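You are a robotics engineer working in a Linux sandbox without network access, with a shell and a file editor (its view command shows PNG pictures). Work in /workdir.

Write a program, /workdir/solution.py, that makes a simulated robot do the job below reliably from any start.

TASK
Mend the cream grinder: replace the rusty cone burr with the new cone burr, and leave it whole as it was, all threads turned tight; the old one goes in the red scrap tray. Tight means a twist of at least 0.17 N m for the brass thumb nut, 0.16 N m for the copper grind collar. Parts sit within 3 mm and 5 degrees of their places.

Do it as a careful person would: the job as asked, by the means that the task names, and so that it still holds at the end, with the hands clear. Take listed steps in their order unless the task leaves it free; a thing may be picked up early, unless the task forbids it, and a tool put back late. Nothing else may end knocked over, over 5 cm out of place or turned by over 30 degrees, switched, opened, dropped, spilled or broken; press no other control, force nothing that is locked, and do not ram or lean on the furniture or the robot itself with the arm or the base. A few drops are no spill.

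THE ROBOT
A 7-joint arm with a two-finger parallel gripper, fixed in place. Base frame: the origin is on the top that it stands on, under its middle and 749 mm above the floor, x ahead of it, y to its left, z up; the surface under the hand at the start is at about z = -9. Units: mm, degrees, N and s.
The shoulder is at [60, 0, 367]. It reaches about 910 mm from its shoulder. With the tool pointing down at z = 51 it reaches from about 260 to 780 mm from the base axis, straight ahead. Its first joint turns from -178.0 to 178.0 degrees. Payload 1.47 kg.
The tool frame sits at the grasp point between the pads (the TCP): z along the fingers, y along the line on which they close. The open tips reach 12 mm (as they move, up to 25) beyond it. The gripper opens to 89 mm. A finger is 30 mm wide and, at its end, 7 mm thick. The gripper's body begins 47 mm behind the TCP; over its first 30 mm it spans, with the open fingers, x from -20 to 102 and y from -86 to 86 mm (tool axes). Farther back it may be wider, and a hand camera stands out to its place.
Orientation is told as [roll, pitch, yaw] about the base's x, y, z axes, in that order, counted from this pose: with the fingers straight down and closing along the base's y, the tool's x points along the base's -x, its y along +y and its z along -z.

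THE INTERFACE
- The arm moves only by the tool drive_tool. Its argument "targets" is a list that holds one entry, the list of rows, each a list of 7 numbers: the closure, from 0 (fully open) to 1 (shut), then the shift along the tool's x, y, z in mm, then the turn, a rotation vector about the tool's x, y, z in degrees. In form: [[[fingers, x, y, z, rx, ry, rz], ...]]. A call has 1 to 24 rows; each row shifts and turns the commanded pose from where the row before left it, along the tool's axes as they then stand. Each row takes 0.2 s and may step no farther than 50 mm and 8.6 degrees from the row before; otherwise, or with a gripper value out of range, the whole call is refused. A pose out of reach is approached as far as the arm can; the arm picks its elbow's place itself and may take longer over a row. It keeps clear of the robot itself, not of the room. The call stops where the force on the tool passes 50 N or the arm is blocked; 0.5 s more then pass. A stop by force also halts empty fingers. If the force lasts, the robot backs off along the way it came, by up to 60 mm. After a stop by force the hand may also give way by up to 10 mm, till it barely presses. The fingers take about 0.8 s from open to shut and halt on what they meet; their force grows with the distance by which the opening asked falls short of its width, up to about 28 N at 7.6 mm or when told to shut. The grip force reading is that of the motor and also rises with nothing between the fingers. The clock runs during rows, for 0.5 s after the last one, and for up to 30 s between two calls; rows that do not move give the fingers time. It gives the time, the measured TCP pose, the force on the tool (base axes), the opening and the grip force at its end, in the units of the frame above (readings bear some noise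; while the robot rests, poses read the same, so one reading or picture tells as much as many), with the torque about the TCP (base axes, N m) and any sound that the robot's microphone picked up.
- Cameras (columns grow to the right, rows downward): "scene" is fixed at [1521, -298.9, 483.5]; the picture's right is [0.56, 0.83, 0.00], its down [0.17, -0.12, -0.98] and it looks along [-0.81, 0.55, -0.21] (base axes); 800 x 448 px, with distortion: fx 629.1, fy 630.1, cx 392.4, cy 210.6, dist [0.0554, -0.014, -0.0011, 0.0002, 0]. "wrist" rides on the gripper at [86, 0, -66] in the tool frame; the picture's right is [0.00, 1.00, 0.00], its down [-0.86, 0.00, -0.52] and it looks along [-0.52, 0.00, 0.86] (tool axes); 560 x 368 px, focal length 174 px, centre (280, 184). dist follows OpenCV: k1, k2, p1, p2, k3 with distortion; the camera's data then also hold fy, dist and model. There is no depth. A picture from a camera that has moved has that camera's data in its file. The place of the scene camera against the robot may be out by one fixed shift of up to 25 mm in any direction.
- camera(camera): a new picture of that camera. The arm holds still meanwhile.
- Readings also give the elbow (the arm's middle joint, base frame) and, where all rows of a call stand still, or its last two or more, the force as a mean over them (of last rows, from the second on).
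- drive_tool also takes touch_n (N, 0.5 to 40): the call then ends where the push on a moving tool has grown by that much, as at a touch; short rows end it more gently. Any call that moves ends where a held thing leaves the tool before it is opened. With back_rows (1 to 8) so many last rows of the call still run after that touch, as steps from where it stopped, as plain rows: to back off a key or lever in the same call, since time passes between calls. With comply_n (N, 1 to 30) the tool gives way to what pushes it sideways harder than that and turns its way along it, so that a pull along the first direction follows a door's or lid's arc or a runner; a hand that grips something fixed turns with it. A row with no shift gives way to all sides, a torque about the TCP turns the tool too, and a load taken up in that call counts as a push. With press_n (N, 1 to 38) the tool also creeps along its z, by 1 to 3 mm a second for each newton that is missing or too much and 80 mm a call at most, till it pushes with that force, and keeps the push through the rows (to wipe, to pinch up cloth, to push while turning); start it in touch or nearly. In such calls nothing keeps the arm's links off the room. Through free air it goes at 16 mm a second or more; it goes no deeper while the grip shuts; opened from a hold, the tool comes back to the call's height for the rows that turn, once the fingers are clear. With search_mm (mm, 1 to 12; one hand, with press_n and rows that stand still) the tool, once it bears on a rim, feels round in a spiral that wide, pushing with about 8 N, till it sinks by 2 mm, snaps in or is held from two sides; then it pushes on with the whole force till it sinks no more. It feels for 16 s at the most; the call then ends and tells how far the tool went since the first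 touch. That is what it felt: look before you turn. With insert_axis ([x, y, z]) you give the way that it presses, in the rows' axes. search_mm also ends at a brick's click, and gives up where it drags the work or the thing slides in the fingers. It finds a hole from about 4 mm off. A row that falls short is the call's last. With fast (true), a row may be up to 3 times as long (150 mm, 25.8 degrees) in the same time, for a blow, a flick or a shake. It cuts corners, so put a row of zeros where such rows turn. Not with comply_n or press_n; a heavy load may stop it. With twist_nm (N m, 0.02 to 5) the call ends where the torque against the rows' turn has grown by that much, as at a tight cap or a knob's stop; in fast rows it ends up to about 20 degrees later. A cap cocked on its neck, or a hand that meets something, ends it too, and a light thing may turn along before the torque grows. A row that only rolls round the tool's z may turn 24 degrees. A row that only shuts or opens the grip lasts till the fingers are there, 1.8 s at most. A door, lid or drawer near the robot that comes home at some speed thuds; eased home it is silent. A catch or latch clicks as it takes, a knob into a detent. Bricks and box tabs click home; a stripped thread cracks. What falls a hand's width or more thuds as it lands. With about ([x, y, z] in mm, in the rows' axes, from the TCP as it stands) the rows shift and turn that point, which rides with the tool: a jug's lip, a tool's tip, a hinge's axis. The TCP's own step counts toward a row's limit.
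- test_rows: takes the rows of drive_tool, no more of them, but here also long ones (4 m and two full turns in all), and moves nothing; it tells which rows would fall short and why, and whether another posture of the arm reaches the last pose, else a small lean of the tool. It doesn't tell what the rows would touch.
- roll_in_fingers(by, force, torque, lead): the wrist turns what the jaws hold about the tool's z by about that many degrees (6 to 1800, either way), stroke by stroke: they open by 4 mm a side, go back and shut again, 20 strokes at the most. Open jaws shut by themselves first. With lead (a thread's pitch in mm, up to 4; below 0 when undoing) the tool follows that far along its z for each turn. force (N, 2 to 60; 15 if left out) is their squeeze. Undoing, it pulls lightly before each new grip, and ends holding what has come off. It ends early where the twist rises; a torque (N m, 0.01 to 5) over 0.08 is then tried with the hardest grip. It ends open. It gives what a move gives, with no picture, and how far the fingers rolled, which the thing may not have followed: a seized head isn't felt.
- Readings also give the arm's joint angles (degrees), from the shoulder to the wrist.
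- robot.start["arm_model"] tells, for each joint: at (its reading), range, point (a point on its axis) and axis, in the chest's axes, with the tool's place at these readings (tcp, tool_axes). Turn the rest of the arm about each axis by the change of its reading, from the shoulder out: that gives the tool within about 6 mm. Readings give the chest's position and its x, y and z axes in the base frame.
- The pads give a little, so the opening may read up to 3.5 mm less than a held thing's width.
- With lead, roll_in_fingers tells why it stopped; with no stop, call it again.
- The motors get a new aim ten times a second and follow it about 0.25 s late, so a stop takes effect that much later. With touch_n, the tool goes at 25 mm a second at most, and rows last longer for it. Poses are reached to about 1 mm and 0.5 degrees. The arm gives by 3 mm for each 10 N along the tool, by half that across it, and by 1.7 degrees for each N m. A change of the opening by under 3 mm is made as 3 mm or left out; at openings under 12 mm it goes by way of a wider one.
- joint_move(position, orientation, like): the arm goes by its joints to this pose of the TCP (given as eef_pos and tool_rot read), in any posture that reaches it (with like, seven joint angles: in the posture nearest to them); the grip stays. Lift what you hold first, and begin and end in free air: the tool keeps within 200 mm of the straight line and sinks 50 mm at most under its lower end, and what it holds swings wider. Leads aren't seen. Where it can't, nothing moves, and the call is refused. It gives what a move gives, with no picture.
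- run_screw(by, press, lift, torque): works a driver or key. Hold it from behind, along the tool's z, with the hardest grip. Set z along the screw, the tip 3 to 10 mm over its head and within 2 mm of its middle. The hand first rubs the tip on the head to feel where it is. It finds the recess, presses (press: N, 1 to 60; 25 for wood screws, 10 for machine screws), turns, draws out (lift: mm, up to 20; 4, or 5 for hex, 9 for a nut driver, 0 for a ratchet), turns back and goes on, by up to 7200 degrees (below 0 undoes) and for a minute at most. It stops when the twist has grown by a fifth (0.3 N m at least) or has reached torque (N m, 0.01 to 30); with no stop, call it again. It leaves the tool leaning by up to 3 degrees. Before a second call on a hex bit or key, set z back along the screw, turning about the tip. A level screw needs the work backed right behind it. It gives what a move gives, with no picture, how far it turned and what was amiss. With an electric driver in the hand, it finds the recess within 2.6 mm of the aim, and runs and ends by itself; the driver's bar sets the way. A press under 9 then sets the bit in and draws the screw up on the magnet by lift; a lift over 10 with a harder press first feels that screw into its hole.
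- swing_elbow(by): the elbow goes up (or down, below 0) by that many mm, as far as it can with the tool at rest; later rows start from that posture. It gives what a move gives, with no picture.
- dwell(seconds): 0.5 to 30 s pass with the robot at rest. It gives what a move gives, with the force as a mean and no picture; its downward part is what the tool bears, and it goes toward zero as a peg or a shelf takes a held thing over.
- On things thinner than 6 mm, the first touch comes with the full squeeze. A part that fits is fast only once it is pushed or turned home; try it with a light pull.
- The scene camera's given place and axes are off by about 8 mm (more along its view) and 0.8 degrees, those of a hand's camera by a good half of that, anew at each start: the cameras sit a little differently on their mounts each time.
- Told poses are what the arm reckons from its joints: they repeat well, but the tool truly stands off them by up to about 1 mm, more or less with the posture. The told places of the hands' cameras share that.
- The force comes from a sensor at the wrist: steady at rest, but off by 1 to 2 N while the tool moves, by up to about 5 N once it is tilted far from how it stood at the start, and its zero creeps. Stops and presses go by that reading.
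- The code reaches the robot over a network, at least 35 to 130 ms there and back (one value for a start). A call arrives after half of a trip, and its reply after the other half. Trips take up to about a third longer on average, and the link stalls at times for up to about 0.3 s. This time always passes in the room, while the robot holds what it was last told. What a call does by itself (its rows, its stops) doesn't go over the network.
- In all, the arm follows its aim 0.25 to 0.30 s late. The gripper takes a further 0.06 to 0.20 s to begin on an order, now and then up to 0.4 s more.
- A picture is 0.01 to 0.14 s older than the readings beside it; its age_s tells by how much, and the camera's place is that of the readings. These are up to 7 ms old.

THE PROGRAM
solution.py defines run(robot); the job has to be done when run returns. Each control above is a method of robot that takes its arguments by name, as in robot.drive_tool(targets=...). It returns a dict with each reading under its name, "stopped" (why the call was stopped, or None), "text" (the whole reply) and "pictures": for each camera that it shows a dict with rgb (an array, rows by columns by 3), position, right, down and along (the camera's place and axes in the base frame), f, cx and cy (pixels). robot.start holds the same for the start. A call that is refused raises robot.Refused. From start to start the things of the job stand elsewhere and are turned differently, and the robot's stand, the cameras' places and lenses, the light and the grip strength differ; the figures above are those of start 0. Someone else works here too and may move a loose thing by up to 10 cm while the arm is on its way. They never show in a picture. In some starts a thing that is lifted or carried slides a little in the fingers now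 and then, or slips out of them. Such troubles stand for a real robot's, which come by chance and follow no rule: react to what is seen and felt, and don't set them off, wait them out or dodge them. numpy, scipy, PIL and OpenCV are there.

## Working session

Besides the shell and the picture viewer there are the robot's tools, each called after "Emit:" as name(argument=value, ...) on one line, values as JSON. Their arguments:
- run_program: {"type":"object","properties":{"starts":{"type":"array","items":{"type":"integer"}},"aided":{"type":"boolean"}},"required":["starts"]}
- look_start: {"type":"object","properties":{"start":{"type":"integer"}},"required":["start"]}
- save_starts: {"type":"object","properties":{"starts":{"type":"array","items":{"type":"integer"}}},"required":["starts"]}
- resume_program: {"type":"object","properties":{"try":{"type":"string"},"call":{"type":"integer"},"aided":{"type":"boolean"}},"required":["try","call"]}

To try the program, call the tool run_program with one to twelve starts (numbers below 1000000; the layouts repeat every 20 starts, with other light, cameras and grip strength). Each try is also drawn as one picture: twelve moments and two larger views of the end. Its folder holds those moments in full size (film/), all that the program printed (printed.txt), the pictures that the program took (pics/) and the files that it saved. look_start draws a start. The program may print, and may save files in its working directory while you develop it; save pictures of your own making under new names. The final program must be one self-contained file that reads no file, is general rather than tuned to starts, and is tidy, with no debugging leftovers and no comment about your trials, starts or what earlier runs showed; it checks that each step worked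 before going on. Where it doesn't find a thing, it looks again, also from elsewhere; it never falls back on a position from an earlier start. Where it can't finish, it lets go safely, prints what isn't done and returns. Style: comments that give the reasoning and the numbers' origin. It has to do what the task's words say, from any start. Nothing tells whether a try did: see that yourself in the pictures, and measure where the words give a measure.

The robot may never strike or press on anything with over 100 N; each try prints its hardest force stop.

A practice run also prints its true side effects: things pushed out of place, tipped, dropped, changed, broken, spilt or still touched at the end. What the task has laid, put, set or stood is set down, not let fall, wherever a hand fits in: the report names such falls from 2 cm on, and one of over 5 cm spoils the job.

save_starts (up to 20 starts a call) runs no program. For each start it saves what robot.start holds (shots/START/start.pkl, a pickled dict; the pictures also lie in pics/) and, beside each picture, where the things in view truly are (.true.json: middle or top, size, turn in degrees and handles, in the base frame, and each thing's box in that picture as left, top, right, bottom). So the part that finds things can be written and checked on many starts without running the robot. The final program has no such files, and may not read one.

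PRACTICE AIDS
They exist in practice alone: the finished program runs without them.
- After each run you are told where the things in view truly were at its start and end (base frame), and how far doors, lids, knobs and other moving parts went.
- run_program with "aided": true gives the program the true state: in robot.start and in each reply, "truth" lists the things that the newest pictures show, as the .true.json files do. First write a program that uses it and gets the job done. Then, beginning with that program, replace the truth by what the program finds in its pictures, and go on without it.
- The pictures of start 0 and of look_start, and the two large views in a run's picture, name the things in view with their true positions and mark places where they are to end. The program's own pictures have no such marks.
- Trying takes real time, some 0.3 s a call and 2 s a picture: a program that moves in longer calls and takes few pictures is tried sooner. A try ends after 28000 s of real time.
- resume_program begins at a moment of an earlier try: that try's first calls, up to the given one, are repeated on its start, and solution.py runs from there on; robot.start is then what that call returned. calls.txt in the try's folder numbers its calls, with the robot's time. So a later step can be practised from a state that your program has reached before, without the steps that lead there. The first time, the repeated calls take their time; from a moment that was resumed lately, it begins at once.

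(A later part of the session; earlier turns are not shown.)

```bash
cd /workdir/dev; ls; cat build.sh; wc -l src/*; cat src/00_head.py src/10_arm.py
```

```text
base.py
build.sh
core.py
data.py
e1.py
e2.py
e3.py
e4.py
e5.py
e6.py
e7.py
mounts.pkl
shapes0.py
sheet.py
src
t_cal.py
t_find.py
t_find2.py
t_leaf.py
t_leaf2.py
t_mos.py
t_plan.py
t_rim.py
t_scan.py
t_st.py
t_stand.py
t_tab.py
trace.py
util.py
x_extra.py
#!/bin/bash
# core.py = all sources; solution.py = all sources + optional extra files
cd /workdir/dev && cat src/[0-9]*.py > core.py
if [ "$1" != "core" ]; then cat core.py "$@" > ../solution.py; fi
   80 src/00_head.py
  324 src/10_arm.py
  275 src/20_vision.py
  268 src/30_things.py
  194 src/40_look.py
  239 src/50_handle.py
  194 src/60_job.py
 1574 total
"""Replace the cone burr of the cream grinder.

The grinder is a stack of round parts on one upright axis. They come off from
the top, are stood on bare table, and go back in the leaflet's order. Every
part is measured with the hand camera before it is gripped and again in the
fingers, so a part that has been moved or has slipped is dealt with as it is.

Units are mm, degrees, N and N m. Sizes of parts and of the hand were measured
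in pictures and by touch; all places and heights are found anew at run time.
"""
import re
from dataclasses import dataclass

import cv2
import numpy as np
from scipy import ndimage
from scipy.optimize import least_squares
from scipy.spatial.transform import Rotation

EX, EY, UP = np.eye(3)


class Trouble(Exception):
    """A step did not work out; the message says which."""


class OutOfReach(Trouble):
    """There is no clear way for the arm to do something."""


def unit(v):
    v = np.asarray(v, float)
    return v / np.maximum(np.linalg.norm(v, axis=-1, keepdims=True), 1e-9)


def rot(vector):
    """Matrix of a rotation vector given in degrees."""
    return cv2.Rodrigues(np.radians(np.asarray(vector, float)))[0]


def rotvec(matrix):
    return Rotation.from_matrix(matrix).as_rotvec(degrees=True)


def wrap(angle, period=360.0):
    return (angle + period / 2) % period - period / 2


def compass(angle):
    """Level unit vector(s) at this angle from the base's x axis."""
    a = np.radians(angle)
    return np.stack([np.cos(a), np.sin(a), np.zeros_like(a)], -1)


def bearing(v):
    return float(np.degrees(np.arctan2(v[1], v[0])))


def angle_between(a, b):
    return float(np.degrees(np.arccos(np.clip(unit(a) @ unit(b), -1, 1))))


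def swing(a, b):
    """Rotation vector of the shortest turn from direction a to direction b."""
    return unit(np.cross(a, b)) * angle_between(a, b)


def at_height(p, z):
    return np.array([p[0], p[1], z], float)


def level_distance(a, b):
    return np.linalg.norm(np.asarray(a)[..., :2] - np.asarray(b)[..., :2], axis=-1)


def lattice(*axes):
    """All combinations of the given coordinates, one to a row."""
    return np.stack(np.meshgrid(*axes, indexing="ij"), -1).reshape(-1, len(axes)).astype(float)


# ---------------------------------------------------------------- the arm

FINGERS_DOWN = np.diag([-1.0, 1.0, -1.0])
SHOULDER = np.array([60.0, 0.0, 367.0])
FULL_OPENING = 89.0
MAX_ROWS = 24
ROW_SHIFT, ROW_TURN, ROW_ROLL = 45.0, 8.4, 23.5  # just inside drive_tool's limits


def tip_reach(opening):
    """How far the tips stand beyond the TCP: the fingers swing forward as they shut."""
    return float(np.interp(opening, [0, 20, 36, 58, 75, 89], [24.3, 25.3, 24.5, 21.6, 17.5, 12.2]))


def azimuth(p):
    return bearing(p - SHOULDER)


def hand(heading, lean=(0, 0, 0)):
    """Tool axes: fingers down with the camera on the side `heading`, then leant over."""
    return rot(lean) @ rot(UP * (heading + 180)) @ FINGERS_DOWN


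def heading_and_lean(axes):
    lean = swing(-UP, axes[:, 2])
    return bearing(rot(-lean) @ axes[:, 0]), lean


def outward_lean(p, angle):
    """The lean that points the fingers away from the robot, which lengthens its reach."""
    return np.cross(compass(azimuth(p)), UP) * angle


def hand_points(opening):
    """Points on the hull of fingers, body, camera and flange, in the tool's frame."""
    tip, half = tip_reach(opening), opening / 2
    points = []
    for back, thick in ((0, 7), (11, 7), (13, 14), (28, 14), (44, 15), (56, 26), (70, 42), (95, 42)):
        across = [side * (half + t) for side in (-1, 1) for t in (0, thick / 2, thick)]
        points.append(lattice(np.linspace(-15, 15, 5), across, [tip - back]))
    for z, depth, width in ((-47, 20, 52), (-77, 22, 58), (-105, 34, 55), (-130, 38, 45)):
        points.append(lattice([-depth, 0, depth], np.linspace(-width, width, 7), [z]))
    points.append(lattice([68, 86, 104], [-18, 0, 18], [-46, -66, -88]))
    points += [45 * compass(np.arange(0, 360, 30)) + UP * z for z in (-155, -190, -225, -260)]
    return np.vstack(points)


class Kinematics:
    """The arm's chain, to foresee its reach and where its links will be."""

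    def __init__(self, model, chest):
        self.zero = np.array(model["at"])
        self.low, self.high = np.array(model["range"]).T
        self.points = np.array(model["point"]) + chest
        self.axes = np.array(model["axis"])
        self.tcp = np.array(model["tcp"]) + chest
        self.tool = np.array(model["tool_axes"]).T

    def forward(self, q):
        turn, shift = np.eye(3), np.zeros(3)
        points, axes = [], []
        for point, axis, change in zip(self.points, self.axes, q - self.zero):
            points.append(turn @ point + shift)
            axes.append(turn @ axis)
            turn = turn @ rot(axis * change)
            shift = points[-1] - turn @ point
        return turn @ self.tcp + shift, turn @ self.tool, np.array(points), np.array(axes)

    def solve(self, p, axes, q):
        """Joint angles near q that reach the pose with a little to spare, or None."""
        spare = np.array([3, 3, 3, 3, 3, 3, 4.0])
        # The elbow is straight at about 23 degrees, and is not to come near that.
        low = np.maximum(self.low + spare, [-999, -999, -999, 33, -999, -999, -999])
        for _ in range(30):
            now, now_axes, points, joint_axes = self.forward(q)
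            error = np.r_[(p - now) / 300, np.radians(rotvec(axes @ now_axes.T))]
            if np.linalg.norm(error) < 0.006:
                return q
            jacobian = np.vstack([np.cross(joint_axes, now - points).T / 300, joint_axes.T])
            step = jacobian.T @ np.linalg.solve(jacobian @ jacobian.T + 1e-3 * np.eye(6), error)
            step = np.degrees(step) / max(1, np.abs(step).max() / 0.5)
            q = np.clip(q + step, low, self.high - spare)
        return None

    def elbow_up(self, p, axes):
        """The plain posture for a pose: elbow up, in the plane through shoulder and wrist."""
        toward = azimuth(p - 250 * axes[:, 2])
        roll = np.clip(wrap(toward - heading_and_lean(axes)[0]), -165, 165)
        return self.solve(p, axes, np.array([toward, 25, 0, 105, 0, 60, roll], float))

    def link_points(self, q):
        """Points along the middle of the upper arm and the forearm."""
        joints = self.forward(q)[2]
        return np.vstack([np.linspace(joints[1], joints[3], 5)[3:],
                          np.linspace(joints[3], joints[5], 12)])


class Arm:
    """Moves given as poses in the base frame, on top of drive_tool's relative rows."""

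    def __init__(self, robot):
        self.robot = robot
        self.read(robot.start)
        self.chain = Kinematics(robot.start["arm_model"], robot.start["chest position"])
        self.aim, self.aim_axes = self.p, self.axes  # the commanded pose
        self.closure = float(np.clip(1 - self.opening / FULL_OPENING, 0, 1))

    def read(self, reply):
        self.p = np.array(reply["eef_pos"], float)
        self.axes = Rotation.from_euler("xyz", reply["tool_rot"], degrees=True).as_matrix() @ FINGERS_DOWN
        self.q = np.array(reply["joint angles"], float)
        self.force = np.array(reply.get("mean force", reply["ft_force"]), float)
        self.twist = reply["torque"][2]
        self.opening = reply["opening"]
        self.squeeze = reply["gripper_force"]
        self.stopped = reply["stopped"]

    def drive(self, steps, **guards):
        """Run steps (shift, turn) in the tool's axes. True if they ran to their end."""
        for first in range(0, len(steps), MAX_ROWS):
            batch = np.array(steps[first:first + MAX_ROWS], float)
            rows = [[self.closure, *step] for step in batch.tolist()]
            self.read(self.robot.drive_tool(targets=[rows], **guards))
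            self.follow_aim(batch)
            if self.stopped:
                return False
        return True

    def follow_aim(self, steps):
        """Keep track of the commanded pose, from which the next rows will start."""
        halted = re.search(r"row (\d+)", self.stopped or "")
        last = int(halted.group(1)) if halted else None
        for number, step in enumerate(steps[:last], 1):
            shift, share = self.aim_axes @ step[:3], 1.0
            if number == last:
                share = (self.p - self.aim) @ shift / max(shift @ shift, 1e-6)
            self.aim = self.aim + share * shift
            self.aim_axes = self.aim_axes @ rot(np.clip(share, 0, 1) * step[3:])
        reset = self.stopped and "row's line" not in self.stopped
        if reset or np.linalg.norm(self.aim - self.p) > 10:
            self.aim, self.aim_axes = self.p, self.axes

    def settle(self):
        """In free air the tool is at its aim, give or take half a millimetre of scatter."""
        gap = self.p - self.aim
        self.aim = self.aim + gap * (1.0 if np.linalg.norm(gap) > 1.6 else 0.35)
        gap = rotvec(self.axes @ self.aim_axes.T)
        self.aim_axes = rot(gap * (1.0 if np.linalg.norm(gap) > 0.9 else 0.25)) @ self.aim_axes

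    def through(self, poses, pace=ROW_SHIFT, rest=0, **guards):
        """Go straight from pose to pose, `pace` mm a row, then stand for `rest` rows."""
        steps, p, axes = [], self.aim, self.aim_axes
        for goal, goal_axes in poses:
            shift, turn = goal - p, rotvec(axes.T @ goal_axes)
            count = int(max(np.linalg.norm(shift) / pace, np.linalg.norm(turn) / ROW_TURN)) + 1
            for _ in range(count):
                steps.append(np.r_[axes.T @ shift, turn] / count)
                axes = axes @ rot(turn / count)
            p = goal
        return self.drive(steps + [np.zeros(6)] * rest, **guards)

    def move(self, p, axes=None, **options):
        return self.through([(p, self.aim_axes if axes is None else axes)], **options)

    def roll(self, angle, pitch=0.0, pace=ROW_ROLL, rest=0, **guards):
        """Turn about the tool's z (clockwise from above is positive), following a thread."""
        count = int(abs(angle) / pace) + 1
        step = np.array([0, 0, pitch * angle / 360, 0, 0, angle]) / count
        return self.drive([step] * count + [np.zeros(6)] * rest, **guards)

    @property
    def wound(self):
        """How far the hand is rolled clockwise from the middle of the last joint's range."""
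        return wrap(azimuth(self.aim) - heading_and_lean(self.aim_axes)[0] - self.q[6]) + self.q[6]

    def set_opening(self, opening):
        """Have the fingers go to this opening during the next move."""
        self.closure = float(np.clip(1 - opening / FULL_OPENING, 0, 1))

    def fingers(self, opening):
        self.set_opening(opening)
        return self.drive([np.zeros(6)])

    def swing_to(self, p, axes):
        """Go by the joints into the plain posture. The tool sags on the way: use it high up."""
        posture = self.chain.elbow_up(p, axes)
        if posture is None:
            raise Trouble("a pose is out of the arm's reach")
        angles = Rotation.from_matrix(axes @ FINGERS_DOWN).as_euler("xyz", degrees=True)
        self.read(self.robot.joint_move(position=p.tolist(), orientation=angles.tolist(),
                                        like=posture.tolist()))
        self.aim, self.aim_axes = p, axes
        self.settle()


class HeightMap:
    """The top of whatever stands on the table, on a grid about the robot."""

    CELL, HALF = 4.0, 1200.0

    def __init__(self, table):
        ticks = np.arange(-self.HALF, self.HALF, self.CELL)
        self.x, self.y = np.meshgrid(ticks, ticks)
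        self.top = np.full(self.x.shape, table, np.float32)

    def local(self, centre, yaw):
        """The cells' coordinates in a frame at `centre`, turned by `yaw`."""
        (c, s, _), dx, dy = compass(yaw), self.x - centre[0], self.y - centre[1]
        return c * dx + s * dy, c * dy - s * dx

    def add(self, cells, top):
        self.top = np.where(cells, np.maximum(self.top, top), self.top).astype(np.float32)

    def add_box(self, centre, yaw, size, top):
        u, v = self.local(centre, yaw)
        self.add((abs(u) < size[0] / 2) & (abs(v) < size[1] / 2), top)

    def add_post(self, centre, radius, top):
        self.add(np.hypot(self.x - centre[0], self.y - centre[1]) < radius, top)

    def widened(self, by):
        size = 2 * int(round(by / self.CELL)) + 1
        return cv2.dilate(self.top, cv2.getStructuringElement(cv2.MORPH_ELLIPSE, (size, size)))

    def lookup(self, grid, points):
        cells = np.rint((points[..., :2] + self.HALF) / self.CELL).astype(int).clip(0, len(grid) - 1)
        return grid[cells[..., 1], cells[..., 0]]


class Planner:
    """Checks poses and finds ways for the hand and the arm's links over a height map."""

    LINK_RADIUS = 52.0
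    WRIST_BACK = 247.0  # from the TCP back to the wrist's middle

    def __init__(self, arm, heights):
        self.arm, self.heights = arm, heights
        self.tight = heights.widened(4)
        self.roomy = heights.widened(16)
        self.for_links = heights.widened(40)

    def headroom(self, grid, points):
        return float((points[..., 2] - self.heights.lookup(grid, points)).min())

    def links_clear(self, q):
        return self.headroom(self.for_links, self.arm.chain.link_points(q)) > self.LINK_RADIUS

    def allows(self, p, axes, hull, margin=0.0):
        """Whether the arm can stand at this pose with `hull` (tool frame) clear of everything."""
        if self.headroom(self.roomy if margin else self.tight, p + hull @ axes.T) < margin:
            return False
        q = self.arm.chain.elbow_up(p, axes)
        return q is not None and self.links_clear(q)

    def within_reach(self, p, axes):
        """The point p, drawn in or pushed out as far as the wrist needs at that height."""
        wrist = p - self.WRIST_BACK * axes[:, 2] - SHOULDER
        out = np.hypot(wrist[0], wrist[1])
        # Upper arm and forearm span 640 mm; the wrist's own offset adds or takes the rest.
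        farthest = np.sqrt(max(640.0 ** 2 - wrist[2] ** 2, 0)) + 50 * -axes[2, 2]
        return p + at_height(wrist, 0) / out * (np.clip(out, 260, farthest) - out)

    def arch(self, goal, goal_axes, height):
        """Poses up to `height`, round the shoulder to above the goal, and down to it."""
        start, start_axes = self.arm.aim, self.arm.aim_axes
        ends = []
        for p, axes in ((start, start_axes), (goal, goal_axes)):
            heading, lean = heading_and_lean(axes)
            top = self.within_reach(at_height(p, height), axes) if height > p[2] + 1 else p
            # The last joint cannot pass the side that faces the robot, so the
            # heading is counted from the outward direction and never wrapped.
            toward = azimuth(top - self.WRIST_BACK * axes[:, 2])
            roll = wrap(heading - toward)
            if not ends:
                roll = wrap(roll + self.arm.q[6]) - self.arm.q[6]
            ends.append(np.r_[azimuth(top), level_distance(top, SHOULDER), top[2], toward + roll, lean])
        change = ends[1] - ends[0]
        length = np.linalg.norm([np.radians(change[0]) * max(ends[0][1], ends[1][1]), *change[1:3]])
        count = int(max(length / ROW_SHIFT, 1.05 * np.linalg.norm(change[3:]) / ROW_TURN)) + 2
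        poses = [(at_height(SHOULDER + s[1] * compass(s[0]), s[2]), hand(s[3], s[4:]))
                 for s in np.linspace(*ends, count)]
        if np.linalg.norm(poses[0][0] - start) < 1:
            poses = poses[1:]
        if np.linalg.norm(poses[-1][0] - goal) > 1e-3:
            poses.append((goal, goal_axes))
        return poses

    def passable(self, poses, hull):
        start, goal = self.arm.aim, poses[-1][0]
        p, checks = start, []
        for next_p, axes in poses:
            count = int(np.linalg.norm(next_p - p) / 20) + 2
            checks += [(between, axes) for between in np.linspace(p, next_p, count)[1:]]
            p = next_p
        first, last = start + hull @ self.arm.aim_axes.T, goal + hull @ poses[-1][1].T
        # Near its ends a way may be as tight as the ends themselves are.
        least = min(0, self.headroom(self.tight, first), self.headroom(self.tight, last)) - 0.1
        for p, axes in checks:
            points = p + hull @ axes.T
            if min(abs(points - first).max(), abs(points - last).max()) < 45:
                if self.headroom(self.tight, points) < least:
                    return False
            elif self.headroom(self.roomy, points) < 14:
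                return False
        q = self.arm.q
        for p, axes in checks[1::2] + checks[-1:]:
            q = self.arm.chain.solve(p, axes, q)
            if q is None or not self.links_clear(q):
                return False
        return True

    def route(self, goal, goal_axes, hull):
        """The lowest clear way to a pose, or None."""
        lowest = min(self.arm.aim[2], goal[2])
        if level_distance(self.arm.aim, goal) > 100:
            # Low things may have been moved since they were seen, so long ways pass over them all.
            lowest = max(lowest, self.heights.top.min() + 52 - (hull @ goal_axes.T)[:, 2].min())
        for height in np.arange(lowest, 480, 30):
            poses = self.arch(goal, goal_axes, height)
            if self.passable(poses, hull):
                return poses
        return None
```

```bash
cd /workdir/dev; cat src/20_vision.py src/30_things.py
```

```text
# ---------------------------------------------------------------- pictures and round shapes

def sample(image, pixels, method=cv2.INTER_LINEAR):
    """The image's values at any array of (column, row) places; zero outside it."""
    flat = pixels.reshape(-1, 2).astype(np.float32)
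    padded = np.resize(flat, (len(flat) // 1024 + 1, 1024, 2))
    values = cv2.remap(image, padded, None, method).reshape(-1, *image.shape[2:])
    return values[:len(flat)].reshape(pixels.shape[:-1] + image.shape[2:])


class View:
    """A picture together with the place of its camera."""

    def __init__(self, picture, mount=np.zeros(6), arm=None):
        self.picture = picture
        self.rgb = np.asarray(picture["rgb"], np.float32)
        self.remount(mount)
        self.open = np.zeros(self.rgb.shape[:2], np.float32)  # 1 where the hand hides nothing
        self.open[2:-2, 2:-2] = 1
        if arm is not None:
            self.mask_hand(arm)
        smooth = cv2.GaussianBlur(self.rgb, (0, 0), 0.6)
        self.dx = cv2.Scharr(smooth, cv2.CV_32F, 1, 0) / 32
        self.dy = cv2.Scharr(smooth, cv2.CV_32F, 0, 1) / 32
        xx, yy, xy = (self.dx ** 2).sum(-1), (self.dy ** 2).sum(-1), (self.dx * self.dy).sum(-1)
        # Most of a picture is plain, so a low quantile of the slopes is its grain.
        self.grain = float(np.sqrt(np.quantile(xx + yy, 0.3))) + 0.4
        # Edge directions as doubled angles, of length 1 wherever the edge is clear.
        # Contrast is left out on purpose: on shiny parts it changes with every view.
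        # Only the crest of a slope counts, which leaves out soft shadows.
        slope = np.sqrt(xx + yy)
        crest = np.clip((slope / (cv2.GaussianBlur(slope, (0, 0), 2) + 0.01) - 0.95) / 0.35, 0, 1)
        self.directions = np.dstack([xx - yy, 2 * xy]) * (crest / (xx + yy + (3 * self.grain) ** 2))[..., None]

    def remount(self, mount):
        """Correct the told place by a shift and a turn in the camera's own axes."""
        told = np.column_stack([self.picture[key] for key in ("right", "down", "along")])
        self.eye = np.asarray(self.picture["position"], float) + told @ mount[:3]
        self.axes = told @ rot(mount[3:])

    def mask_hand(self, arm):
        tip, half = tip_reach(arm.opening), arm.opening / 2
        for side in (-1, 1):
            for front, back, inner, outer in ((0, 14, 0, 8), (11, 46, 0, 16), (44, 72, -1, 45)):
                box = lattice([-16, 16], side * (half + np.array([inner, outer])), [tip - front + 1, tip - back])
                corners = self.project(arm.p + box @ arm.axes.T)
                cv2.fillConvexPoly(self.open, cv2.convexHull(np.rint(corners).astype(np.int32)), 0)
        self.open[-45:] = 0  # the gripper's body

    def project(self, points):
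        cam = self.picture
        local = (points - self.eye) @ self.axes
        depth = np.maximum(local[..., 2], 1e-3)
        x, y = np.clip(local[..., 0] / depth, -9, 9), np.clip(local[..., 1] / depth, -9, 9)
        if "dist" in cam:
            k1, k2, p1, p2, k3 = cam["dist"]
            r = np.minimum(x * x + y * y, 1.0)  # the polynomial folds back far outside the picture
            gain = 1 + k1 * r + k2 * r ** 2 + k3 * r ** 3
            x, y = (x * gain + 2 * p1 * x * y + p2 * (r + 2 * x * x),
                    y * gain + 2 * p2 * x * y + p1 * (r + 2 * y * y))
        return np.stack([cam["cx"] + cam["f"] * x, cam["cy"] + cam.get("fy", cam["f"]) * y], -1) - 0.5

    def sees(self, points):
        return sample(self.open, self.project(points)) > 0.99

    def colours(self, points):
        return sample(self.rgb, self.project(points))

    def busyness(self, radius, near):
        """For each pixel, how full of edges a patch of that radius (mm, at the point `near`) is."""
        size = 0.6 * radius * self.picture["f"] / np.linalg.norm(near - self.eye)
        return cv2.GaussianBlur(np.linalg.norm(self.directions, axis=-1), (0, 0), size)

    def edge_places(self, points, tangents):
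        """Pixels of edge points, and the normals of their edges in the picture."""
        pixels = self.project(points)
        along = unit(self.project(points + 0.1 * tangents) - pixels)
        return pixels, along[..., ::-1] * [1, -1]

    def nearest_edges(self, pixels, normals, reach):
        """Where an edge of the right direction lies along each normal, and its weight."""
        steps = np.arange(-reach - 1, reach + 1.01, 0.25)
        places = pixels[:, None] + normals[:, None] * steps[:, None]
        dx, dy = sample(self.dx, places, cv2.INTER_CUBIC), sample(self.dy, places, cv2.INTER_CUBIC)
        nx, ny = normals[:, 0, None, None], normals[:, 1, None, None]
        across = np.linalg.norm(dx * nx + dy * ny, axis=-1)
        clear = np.maximum(across - 1.5 * np.linalg.norm(dy * nx - dx * ny, axis=-1), 0)
        peaks = (across == ndimage.maximum_filter1d(across, 5)) & (abs(steps) <= reach)
        merit = peaks * np.sqrt(clear) * np.exp(-(steps / reach) ** 2)
        index = np.arange(len(pixels)), merit.argmax(1)
        crest = np.maximum(across - 0.7 * across[index][:, None], 1e-6)
        crest *= abs(steps - steps[index[1], None]) <= 1
        offsets = (crest * steps).sum(1) / crest.sum(1)
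        strength = (peaks * clear)[index] ** 2
        return pixels + normals * offsets[:, None], strength / (strength + (3 * self.grain) ** 2)


@dataclass
class Pose:
    """Where a round part is: the middle of its foot and the direction of its axis."""
    foot: np.ndarray
    axis: np.ndarray

    @classmethod
    def upright(cls, foot):
        return cls(np.asarray(foot, float), UP)

    @property
    def tilt(self):
        return angle_between(self.axis, UP)

    def at(self, height):
        return self.foot + height * self.axis

    def frame(self):
        side = unit(np.cross(EY if abs(self.axis[1]) < 0.9 else EX, self.axis))
        return np.column_stack([side, np.cross(self.axis, side), self.axis])

    def seen_from(self, p, axes):
        return Pose((self.foot - p) @ axes, self.axis @ axes)

    def carried_by(self, p, axes):
        return Pose(p + axes @ self.foot, axes @ self.axis)


class Shape:
    """A solid of revolution: closed profiles of (radius, height), and the rims that show as edges."""

    CELL = 0.25

    def __init__(self, profiles, rims):
        self.profiles = [np.array(profile, float) for profile in profiles]
        self.rims = np.array(rims, float)
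        self.corners = np.vstack(self.profiles)
        self.radius, self.height = self.corners.max(0)
        self.solid = np.zeros((int(self.height / self.CELL) + 5, int(self.radius / self.CELL) + 3), np.uint8)
        for profile in self.profiles:
            cv2.fillPoly(self.solid, [np.rint(profile / self.CELL + [0, 2]).astype(np.int32)], 1)
        self.solid = cv2.erode(self.solid, np.ones((3, 3), np.uint8))

    def contains(self, points):
        """Which of these points, given in the shape's own frame, lie inside its body."""
        rows = np.rint(points[..., 2] / self.CELL + 2).astype(int).clip(0, self.solid.shape[0] - 1)
        columns = np.rint(np.hypot(points[..., 0], points[..., 1]) / self.CELL).astype(int)
        return self.solid[rows, columns.clip(0, self.solid.shape[1] - 1)] > 0

    def hides(self, points, eye):
        rays = points[:, None] + unit(eye - points)[:, None] * np.arange(0.7, 70, 0.9)[:, None]
        return self.contains(rays).any(1)

    def outline(self, pose, eye, spacing=1.2, around=()):
        """Points and tangents of the edges that show from `eye`, past the (shape, pose) pairs `around`."""
        frame = pose.frame()
        local_eye = (eye - pose.foot) @ frame
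        points, tangents = [], []
        for radius, height in self.rims:
            angles = np.linspace(0, 360, max(int(2 * np.pi * radius / spacing), 16), endpoint=False)
            points.append(radius * compass(angles) + height * UP)
            tangents.append(compass(angles + 90))
        for profile in self.profiles:
            # Profiles run up their outer side, and only that has a silhouette.
            for (r0, h0), (r1, h1) in zip(profile, profile[1:]):
                slope = (r1 - r0) / max(h1 - h0, 1e-6)
                cosine = (r0 + slope * (local_eye[2] - h0)) / max(np.hypot(*local_eye[:2]), 1e-6)
                if h1 - h0 < 3 or abs(cosine) > 0.9:
                    continue
                rises = np.arange(spacing / 2, h1 - h0, spacing)[:, None]
                for side in (-1, 1):
                    out = compass(bearing(local_eye) + side * np.degrees(np.arccos(cosine)))
                    points.append((r0 + slope * rises) * out + (h0 + rises) * UP)
                    tangents.append(np.tile(unit(slope * out + UP), (len(rises), 1)))
        points, tangents = np.vstack(points), np.vstack(tangents)
        # Points crowd where an edge runs toward the eye, so they are thinned out there.
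        lengths = np.linalg.norm(np.cross(tangents, unit(points - local_eye)), axis=1)
        kept = np.diff(np.floor(np.cumsum(lengths)), prepend=-1) > 0
        points, tangents = points[kept], tangents[kept]
        shown = ~self.hides(points, local_eye)
        points, tangents = pose.foot + points @ frame.T, tangents @ frame.T
        for shape, place in around:
            shown &= ~shape.hides((points - place.foot) @ place.frame(), (eye - place.foot) @ place.frame())
        return points[shown], tangents[shown]

    def surface(self, pose):
        """Points on the rims of the whole profile, which span the part's hull."""
        rings = self.corners[:, :1, None] * compass(np.arange(0, 360, 20)) + self.corners[:, 1:, None] * UP
        return pose.foot + rings.reshape(-1, 3) @ pose.frame().T

    def agreement(self, pose, views, shifts=np.zeros((1, 3)), blur=0.0, around=()):
        """How well the pictures' edges follow the outline (0 to 1), for each shift of the pose."""
        total, count = np.zeros(len(shifts)), np.zeros(len(shifts))
        expected = 0
        for view in views:
            points, tangents = self.outline(pose, view.eye, 1.2 + 1.5 * blur, around)
            nx, ny = view.edge_places(points, tangents)[1].T
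            field = cv2.GaussianBlur(view.directions, (0, 0), blur) if blur else view.directions
            field = np.dstack([field * view.open[..., None], view.open])
            found = sample(field, view.project(points + shifts[:, None]))
            total += found[..., 0] @ (nx * nx - ny * ny) + found[..., 1] @ (2 * nx * ny)
            count += found[..., 2].sum(1)
            expected += len(points)
        return total / np.maximum(count, 0.6 * expected + 1)

    def matches(self, pose, view, reach, around=()):
        """Outline points paired with the edges found near them: (points, normals, pixels, weights)."""
        points, tangents = self.outline(pose, view.eye, around=around)
        seen = view.sees(points)
        if not seen.any():
            return points[seen], np.zeros((0, 2)), np.zeros((0, 2)), np.zeros(0)
        pixels, normals = view.edge_places(points[seen], tangents[seen])
        return (points[seen], normals, *view.nearest_edges(pixels, normals, reach))

    def refine(self, pose, views, shifts, turns=(), around=(), reaches=(2.5, 2, 1.5, 1.25)):
        """Fit the pose to the edges. It may change by about the given shift and turn vectors."""
        shifts, turns = np.reshape(shifts, (-1, 3)), np.reshape(turns, (-1, 3))
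        start, middle = pose, pose.at(self.height / 2)

        def motion(amounts):
            turn = rot(amounts[len(shifts):] @ turns)
            return middle + amounts[:len(shifts)] @ shifts - turn @ middle, turn

        amounts = np.zeros(len(shifts) + len(turns))
        for reach in reaches:
            shift, turn = motion(amounts)
            pairs = [self.matches(start.carried_by(shift, turn), view, reach, around) for view in views]
            pairs = [((points - shift) @ turn, *rest) for points, *rest in pairs]

            def errors(trial):
                shift, turn = motion(trial)
                return np.concatenate([trial] + [edge_errors(view, points @ turn.T + shift, *rest, reach)
                                                 for view, (points, *rest) in zip(views, pairs)])

            amounts = least_squares(errors, amounts, max_nfev=12).x
        return start.carried_by(*motion(amounts))


def edge_errors(view, points, normals, pixels, weights, reach):
    """Distances of points from their edges, flattened so that wrong pairs count little."""
    scale = reach / 3.5
    gaps = ((view.project(points) - pixels) * normals).sum(1) / scale
    return np.sign(gaps) * scale * np.sqrt(weights * np.log1p(gaps ** 2))


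def calibrate(shape, pose, height_error, views):
    """How the hand camera sits on its mount, from views of one upright part from all sides.

    Each view on its own puts the part a little elsewhere; the right mount makes them agree.
    """
    found = []
    for view in views:
        across = np.arange(-26, 26.1, 1.3)
        towards = [view.axes[:, 0], view.axes[:, 1], unit(pose.foot - view.eye)]
        shifts = lattice(across, across, np.arange(-20, 21, 4)) @ towards
        shift = shifts[shape.agreement(pose, [view], shifts, blur=1.0).argmax()]
        found.append(Pose.upright(pose.foot + shift))
    guess = np.r_[np.zeros(6), pose.foot]
    spread = np.array([4, 4, 6, 0.5, 0.5, 0.5, 99, 99, height_error])  # mount as the robot's notes give it
    best = guess
    for reaches in ((2.5, 1.5), (1.5,), (1.25,)):
        found = [shape.refine(each, [view], 2 * np.eye(3), reaches=reaches) for view, each in zip(views, found)]
        pairs = [shape.matches(each, view, 1.25) for view, each in zip(views, found)]

        def errors(trial):
            parts = [3 * (trial - guess) / spread]
            for view, each, (points, *rest) in zip(views, found, pairs):
                view.remount(trial[:6])
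                parts.append(edge_errors(view, points - each.foot + trial[6:], *rest, 6))
            return np.concatenate(parts)

        best = least_squares(errors, best).x
        for view in views:
            view.remount(best[:6])
        found = [Pose.upright(best[6:])] * len(views)
    return best[:6], found[0]


# ---------------------------------------------------------------- the parts and the table

@dataclass
class Colour:
    """Ranges of hue, saturation and brightness, taken against the grey of the table.

    Dividing by the table's colour removes the camera's cast and the light's strength.
    """
    hue: tuple = (-180, 180)
    saturation: tuple = (0, 1)
    brightness: tuple = (0, 99)

    def fits(self, rgb, grey):
        hsv = cv2.cvtColor((rgb / grey).astype(np.float32).reshape(-1, 1, 3), cv2.COLOR_RGB2HSV)
        hsv[..., 0] = wrap(hsv[..., 0])
        low, high = np.transpose([self.hue, self.saturation, self.brightness])
        return ((hsv >= low) & (hsv <= high)).all(-1).reshape(rgb.shape[:-1]).astype(np.float32)


TABLE_GREY = Colour(saturation=(0, 0.16), brightness=(0.55, 1.4))  # from shadow to sheen
DARK = Colour(saturation=(0, 0.6), brightness=(0, 0.68))


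@dataclass(eq=False)
class Part:
    name: str
    shape: Shape
    colour: Colour
    seat: float   # height of its foot over the table when it is in the grinder
    width: float  # where the fingers take it
    tips: float   # height of the fingertips over its foot when they do
    lying: tuple = (90, 180)  # tilts at which it comes to rest if it falls over
    give: float = 4.0   # how much less than its width the opening may read in a full grip
    pitch: float = 0.0  # of its thread, if it has one


BURR_SHAPE = Shape([[(4.2, 0), (15, 0), (15, 3), (10, 19), (10, 30), (4.2, 30)]],
                   [(15, 0), (10, 30), (4.2, 30), (4.2, 0)])
LID = Part("bellows lid",
           Shape([[(0, 0), (21, 0), (21, 6.6), (29, 6.6), (29, 13), (27.1, 16), (9, 16), (9, 27), (7.5, 29), (0, 29)]],
                 [(21, 0), (29, 6.6), (29, 13), (27.1, 16), (9, 27)]),
           Colour((20, 115), (0.07, 0.55), (0.8, 9)), seat=240, width=18, tips=18, lying=(144,))
BELLOWS = Part("bellows",
               Shape([[(21.8, 0), (25.3, 0), (25.3, 8), (29, 8), (29, 42), (21.8, 42)]],
                     [(21.8, 0), (25.3, 0), (29, 8), (29, 42), (21.8, 42)]),
               DARK, seat=205, width=58, tips=21, give=30)
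HOPPER = Part("dosing hopper",
              Shape([[(14.5, 0), (18, 0), (18, 9), (21, 9), (29, 20), (29, 45), (26, 45), (26, 23), (14.5, 10)]],
                    [(14.5, 0), (18, 0), (29, 20), (29, 45), (26, 45), (26, 23), (14.5, 10)]),
              Colour(saturation=(0, 0.4)), seat=168, width=58, tips=22)
COLLAR = Part("copper grind collar",
              Shape([[(25.5, 0), (29.3, 0), (29.3, 34), (21, 34), (19, 32), (19, 23), (25.5, 23)]],
                    [(25.5, 0), (29.3, 0), (29.3, 34), (21, 34), (19, 32)]),
              Colour((5, 42), (0.42, 1)), seat=143, width=59, tips=12, pitch=2)
RING = Part("ring burr",
            Shape([[(17, 0), (21.5, 0), (21.5, 22), (13.5, 22), (13.5, 14)]],
                  [(17, 0), (21.5, 0), (21.5, 22), (13.5, 22)]),
            DARK, seat=144, width=43, tips=13)
NUT = Part("brass thumb nut",
           Shape([[(3.1, 0), (11.8, 0), (11.8, 12.6), (3.1, 13)]], [(3.1, 0), (11.8, 0.3), (11.8, 12.6), (3.1, 13)]),
           Colour((30, 75), (0.25, 1)), seat=172, width=23.5, tips=2, lying=(90,), pitch=1)
RUSTY = Part("rusty cone burr", BURR_SHAPE, Colour((5, 42), (0.42, 1), (0, 1.1)),
             seat=142, width=20, tips=19, lying=(100, 180))
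NEW = Part("new cone burr", BURR_SHAPE, Colour(brightness=(0.45, 99)),
           seat=142, width=20, tips=19, lying=(100, 180))

# What stays on the grinder's top plate: the threaded neck, and the shaft on its hub.
NECK = Shape([[(16.8, 0), (25, 0), (25, 12), (24, 13), (22.3, 13), (22.3, 2), (16.8, 2)],
              [(0, 0), (4, 0), (4, 29), (3, 30), (3, 40), (0, 40)]],
             [(12, 0), (16.8, 2), (24.4, 12), (3, 39.6)])
PLATE_TOP = 142.0  # of the grinder's body, over the table
TAB_TOP = 6.0  # of the ring burr's tabs, over its foot
TRAY_SIZE, TRAY_RIM, TRAY_FLOOR = (140, 110), 25.0, 4.0
CARD_SIZE, CARD_TOP = (100, 80), 12.0
BASE_SIZE, BASE_AHEAD = (116, 162), 19.0  # the grinder's base, whose middle is ahead of the axis
RED = Colour((-15, 15), (0.55, 1), (0.5, 9))


def rectangle(size, height, middle=(0, 0)):
    """A level panel: its middle and its two half sides."""
    return np.array([(*middle, height), (size[0] / 2, 0, 0), (0, size[1] / 2, 0)], float)


# The leaflet is a sheet, 420 mm wide and 265 mm high, that leans back from its lower edge.
LEAFLET_PANEL = np.array([(0, 76, 136), (210, 0, 0), (0, 76, 129)], float)

# Colour, panel, first step of the search, and the least score that counts as found.
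PANELS = {"tray": (RED, rectangle(TRAY_SIZE, TRAY_RIM), 12, 0.55),
          "card": (Colour((24, 48), (0.35, 0.72), (0.8, 9)), rectangle(CARD_SIZE, CARD_TOP), 12, 0.55),
          "leaflet": (Colour(saturation=(0, 0.33), brightness=(1.25, 9)), LEAFLET_PANEL, 24, 0.4)}


def table_colour(views):
    """The table's grey: the bulk of the nearly colourless things under a high camera."""
    found = []
    for view in views:
        points = at_height(view.eye, 0) + lattice(np.arange(-360, 361, 12), np.arange(-360, 361, 12), [0])
        rgb = view.colours(points[view.sees(points)])
        found.append(rgb[(rgb.min(1) > 0.62 * rgb.max(1)) & (rgb.max(1) > 90) & (rgb[:, 0] > 0.97 * rgb[:, 1])])
    return np.median(np.vstack(found), 0)


def colour_share(part, pose, views, grey):
    """How much of what should be the part shows its colour."""
    rims = part.shape.surface(pose)
    points = rims + 0.25 * (pose.at(part.shape.height / 2) - rims)
    rgb = np.vstack([view.colours(points)[view.sees(points)] for view in views])
    return float(part.colour.fits(rgb, grey).mean()) if len(rgb) else 0.0


def search_part(part, views, grey, spots, tilts=(0,)):
    """Poses in which the part may rest on one of `spots`, best first, as (score, pose)."""
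    shape, guesses = part.shape, []
    radii, rises = shape.corners[:, 0], shape.corners[:, 1] - shape.height / 2
    tiles = np.unique(np.floor(spots[:, :2] / 50), axis=0, return_inverse=True)[1].ravel()
    for tile in np.unique(tiles):  # within a tile the outline is much the same
        members = spots[tiles == tile]
        centre = members.mean(0)
        for tilt in np.radians(tilts):
            lift = (radii * np.sin(tilt) - rises * np.cos(tilt)).max()
            for yaw in np.linspace(0, 360, int(20 * np.sin(tilt)) + 1, endpoint=False):
                axis = np.sin(tilt) * compass(yaw) + np.cos(tilt) * UP
                pose = Pose(centre + lift * UP - shape.height / 2 * axis, axis)
                scores = shape.agreement(pose, views, members - centre, blur=1.0)
                pose = Pose(pose.foot + members[scores.argmax()] - centre, axis)
                guesses.append((scores.max() * min(1, 0.3 + colour_share(part, pose, views, grey)), pose))
    found = []
    for _, pose in sorted(guesses, key=lambda guess: -guess[0])[:10]:
        pose = shape.refine(pose, views, np.diag([3, 3, 1.5]), 5 * pose.frame().T[:2], reaches=(3, 2, 1.5))
        found.append((shape.agreement(pose, views)[0] * min(1, 0.4 + colour_share(part, pose, views, grey)), pose))
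    return sorted(found, key=lambda result: -result[0])


def place_panel(views, maps, panel, spots, margin, half_turn=False):
    """Where a rectangle is that `maps` mark inside its border but not outside: (score, origin, yaw)."""
    ticks = np.linspace(-0.85, 0.85, 6)
    border = np.vstack([lattice(ticks, [-1, 1]), lattice([-1, 1], ticks)])
    fields = [np.dstack([marks * view.open, view.open]) for view, marks in zip(views, maps)]

    def marked(origins, yaw, outset):
        points = panel[0] + border @ (panel[1:] + outset * unit(panel[1:]))
        points = origins[:, None] + points @ rot(UP * yaw).T
        total = sum(sample(field, view.project(points)) for view, field in zip(views, fields)).sum(1)
        return total[:, 0] / np.maximum(total[:, 1], 0.7 * len(border))

    yaws, turn = np.arange(0, 180 if half_turn else 360, 10.0), 10.0
    for _ in range(4):
        scores = np.array([marked(spots, yaw, -margin) - marked(spots, yaw, margin) for yaw in yaws])
        rows, columns = np.nonzero(scores > scores.max() - 0.01)
        middle = len(rows) // 2
        score, origin, yaw = scores.max(), spots[columns[middle]], yaws[rows[middle]]
        steps = np.linspace(-1, 1, 7)
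        if len(spots) > 1:
            spots = origin + margin * lattice(steps, steps, [0])
        yaws, turn, margin = yaw + turn * steps, turn / 2, max(margin / 2, 4)
    return score, origin, yaw


class Bench:
    """What is where: the table, the things on it, the grinder and its parts."""

    CELL = 6.0

    def __init__(self, views, axis):
        self.z = axis[2]  # of the table's top
        self.grey = table_colour(views)
        self.axis = axis  # where the grinder's axis meets the table
        self.yaw = self.grinder_yaw(views)
        self.fitted = [RUSTY, NUT, RING, COLLAR, HOPPER, BELLOWS, LID]
        self.loose = {}   # part: pose, for those that lie about
        self.panels = {}  # name: (origin, yaw), for tray, card and leaflet
        ticks = np.arange(-700, 701, self.CELL)
        self.cells = (axis + lattice(ticks, ticks, [0])).reshape(len(ticks), len(ticks), 3)
        self.views = []
        self.take_in(views)

    def grinder_yaw(self, views):
        not_table = [1 - TABLE_GREY.fits(view.rgb, self.grey) for view in views]
        return place_panel(views, not_table, rectangle(BASE_SIZE, 8, (0, -BASE_AHEAD)), self.axis[None], 10)[2]

    def find_panel(self, name, views):
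        """Note where the tray, the card or the leaflet is. False if these views do not show it."""
        colour, panel, margin, least = PANELS[name]
        maps = [ndimage.grey_closing(colour.fits(view.rgb, self.grey), 7) for view in views]  # fills in print
        stride = int(margin / self.CELL)
        spots = self.cells[::stride, ::stride].reshape(-1, 3)
        spots = spots[sum(sample(marks, view.project(spots)) for view, marks in zip(views, maps)) > 0.5]
        if len(spots) < 2:
            return False
        score, origin, yaw = place_panel(views, maps, panel, spots, margin, name != "leaflet")
        if score > least:
            self.panels[name] = origin, yaw
        return score > least

    def take_in(self, views):
        """Map the bare table, and look for the panels that are still missing."""
        self.views += views
        bare = sum(view.sees(self.cells) * TABLE_GREY.fits(view.colours(self.cells), self.grey)
                   for view in self.views)
        patches = ndimage.label(ndimage.binary_opening(bare > 0))[0]
        self.bare = patches == np.bincount(patches[patches > 0]).argmax()
        outline = cv2.convexHull(np.argwhere(self.bare)[:, ::-1].astype(np.int32))
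        self.table_top = cv2.fillConvexPoly(np.zeros(self.bare.shape, np.uint8), outline, 1) > 0
        for name in PANELS:
            if name not in self.panels:
                self.find_panel(name, self.views)

    def lookup(self, grid, x, y):
        first = self.cells[0, 0]
        return sample(grid.astype(np.float32), np.stack([y - first[1], x - first[0]], -1) / self.CELL)

    def seat(self, part):
        return Pose.upright(self.axis + part.seat * UP)

    def stack(self):
        """The neck and the parts that are now on it, as one shape standing on the top plate."""
        pieces = [(NECK, 0)] + [(part.shape, part.seat - PLATE_TOP) for part in self.fitted]
        shape = Shape([profile + [0, rise] for piece, rise in pieces for profile in piece.profiles],
                      np.vstack([piece.rims + [0, rise] for piece, rise in pieces]))
        return shape, Pose.upright(self.axis + PLATE_TOP * UP)

    def stack_top(self):
        return self.z + max([PLATE_TOP + NECK.height] + [part.seat + part.shape.height for part in self.fitted])

    def heights(self, without=None):
        heights, z = HeightMap(self.z), self.z
        heights.add_box((0, 40), 0, (280, 340), 105)  # the robot's own plate,
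        heights.add_post(SHOULDER, 70, 430)           # its column
        heights.add_post((-100, 170), 45, 2000)       # and its mast
        heights.add_box(self.axis - BASE_AHEAD * compass(self.yaw + 90), self.yaw, BASE_SIZE, z + 14)
        heights.add_box(self.axis - 30 * compass(self.yaw + 90), self.yaw, (36, 90), z + 125)  # the spout
        heights.add_box(self.axis, self.yaw, (98, 98), z + PLATE_TOP)
        heights.add_post(self.axis, NECK.radius, z + PLATE_TOP + 12)
        heights.add_post(self.axis, 3, z + PLATE_TOP + NECK.height)
        for part in self.fitted:
            heights.add_post(self.axis, part.width / 2 if part is not LID else 29, z + part.seat + part.shape.height)
        if "tray" in self.panels:
            u, v = heights.local(*self.panels["tray"])
            outside = np.maximum(abs(u) - TRAY_SIZE[0] / 2, abs(v) - TRAY_SIZE[1] / 2)
            heights.add(outside < 3, z + np.where(outside > -10, TRAY_RIM, TRAY_FLOOR))
        if "card" in self.panels:
            heights.add_box(*self.panels["card"], CARD_SIZE, z + CARD_TOP)
            heights.add_post(self.panels["card"][0], 5, z + 2 * CARD_TOP)  # its peg
        if "leaflet" in self.panels:
            u, v = heights.local(*self.panels["leaflet"])
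            heights.add((abs(u) < 212) & (abs(v - 97) < 99), z + np.minimum(267, 10 + 1.7 * v))
        # What else covers the table is cloth; past the table's edge there may be a counter.
        known = ndimage.binary_dilation(heights.top > z + 1, iterations=4)
        covered = (self.lookup(self.bare, heights.x, heights.y) < 0.5) & ~known
        covered = cv2.morphologyEx(covered.astype(np.uint8), cv2.MORPH_OPEN, np.ones((15, 15), np.uint8)) > 0
        heights.add(ndimage.binary_dilation(covered, iterations=3), z + 70)
        heights.add(self.lookup(ndimage.binary_dilation(self.table_top, iterations=8), heights.x, heights.y) < 0.5,
                    z + 200)
        for part, pose in self.loose.items():
            if part is not without:
                points, middle = part.shape.surface(pose), pose.at(part.shape.height / 2)
                heights.add_post(middle, level_distance(points, middle).max(), points[:, 2].max())
        return heights

    def free_spots(self, room, without=None):
        """Places of bare table with `room` all round, easy to reach, nearest to the grinder first."""
        heights = self.heights(without)
        free = self.bare & (heights.lookup(heights.top, self.cells) < self.z + 1)
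        spots = self.cells[::3, ::3][ndimage.distance_transform_edt(free)[::3, ::3] * self.CELL > room]
        spots = spots[abs(level_distance(spots, SHOULDER) - 470) < 150]
        return spots[np.argsort(level_distance(spots, self.axis))]
```

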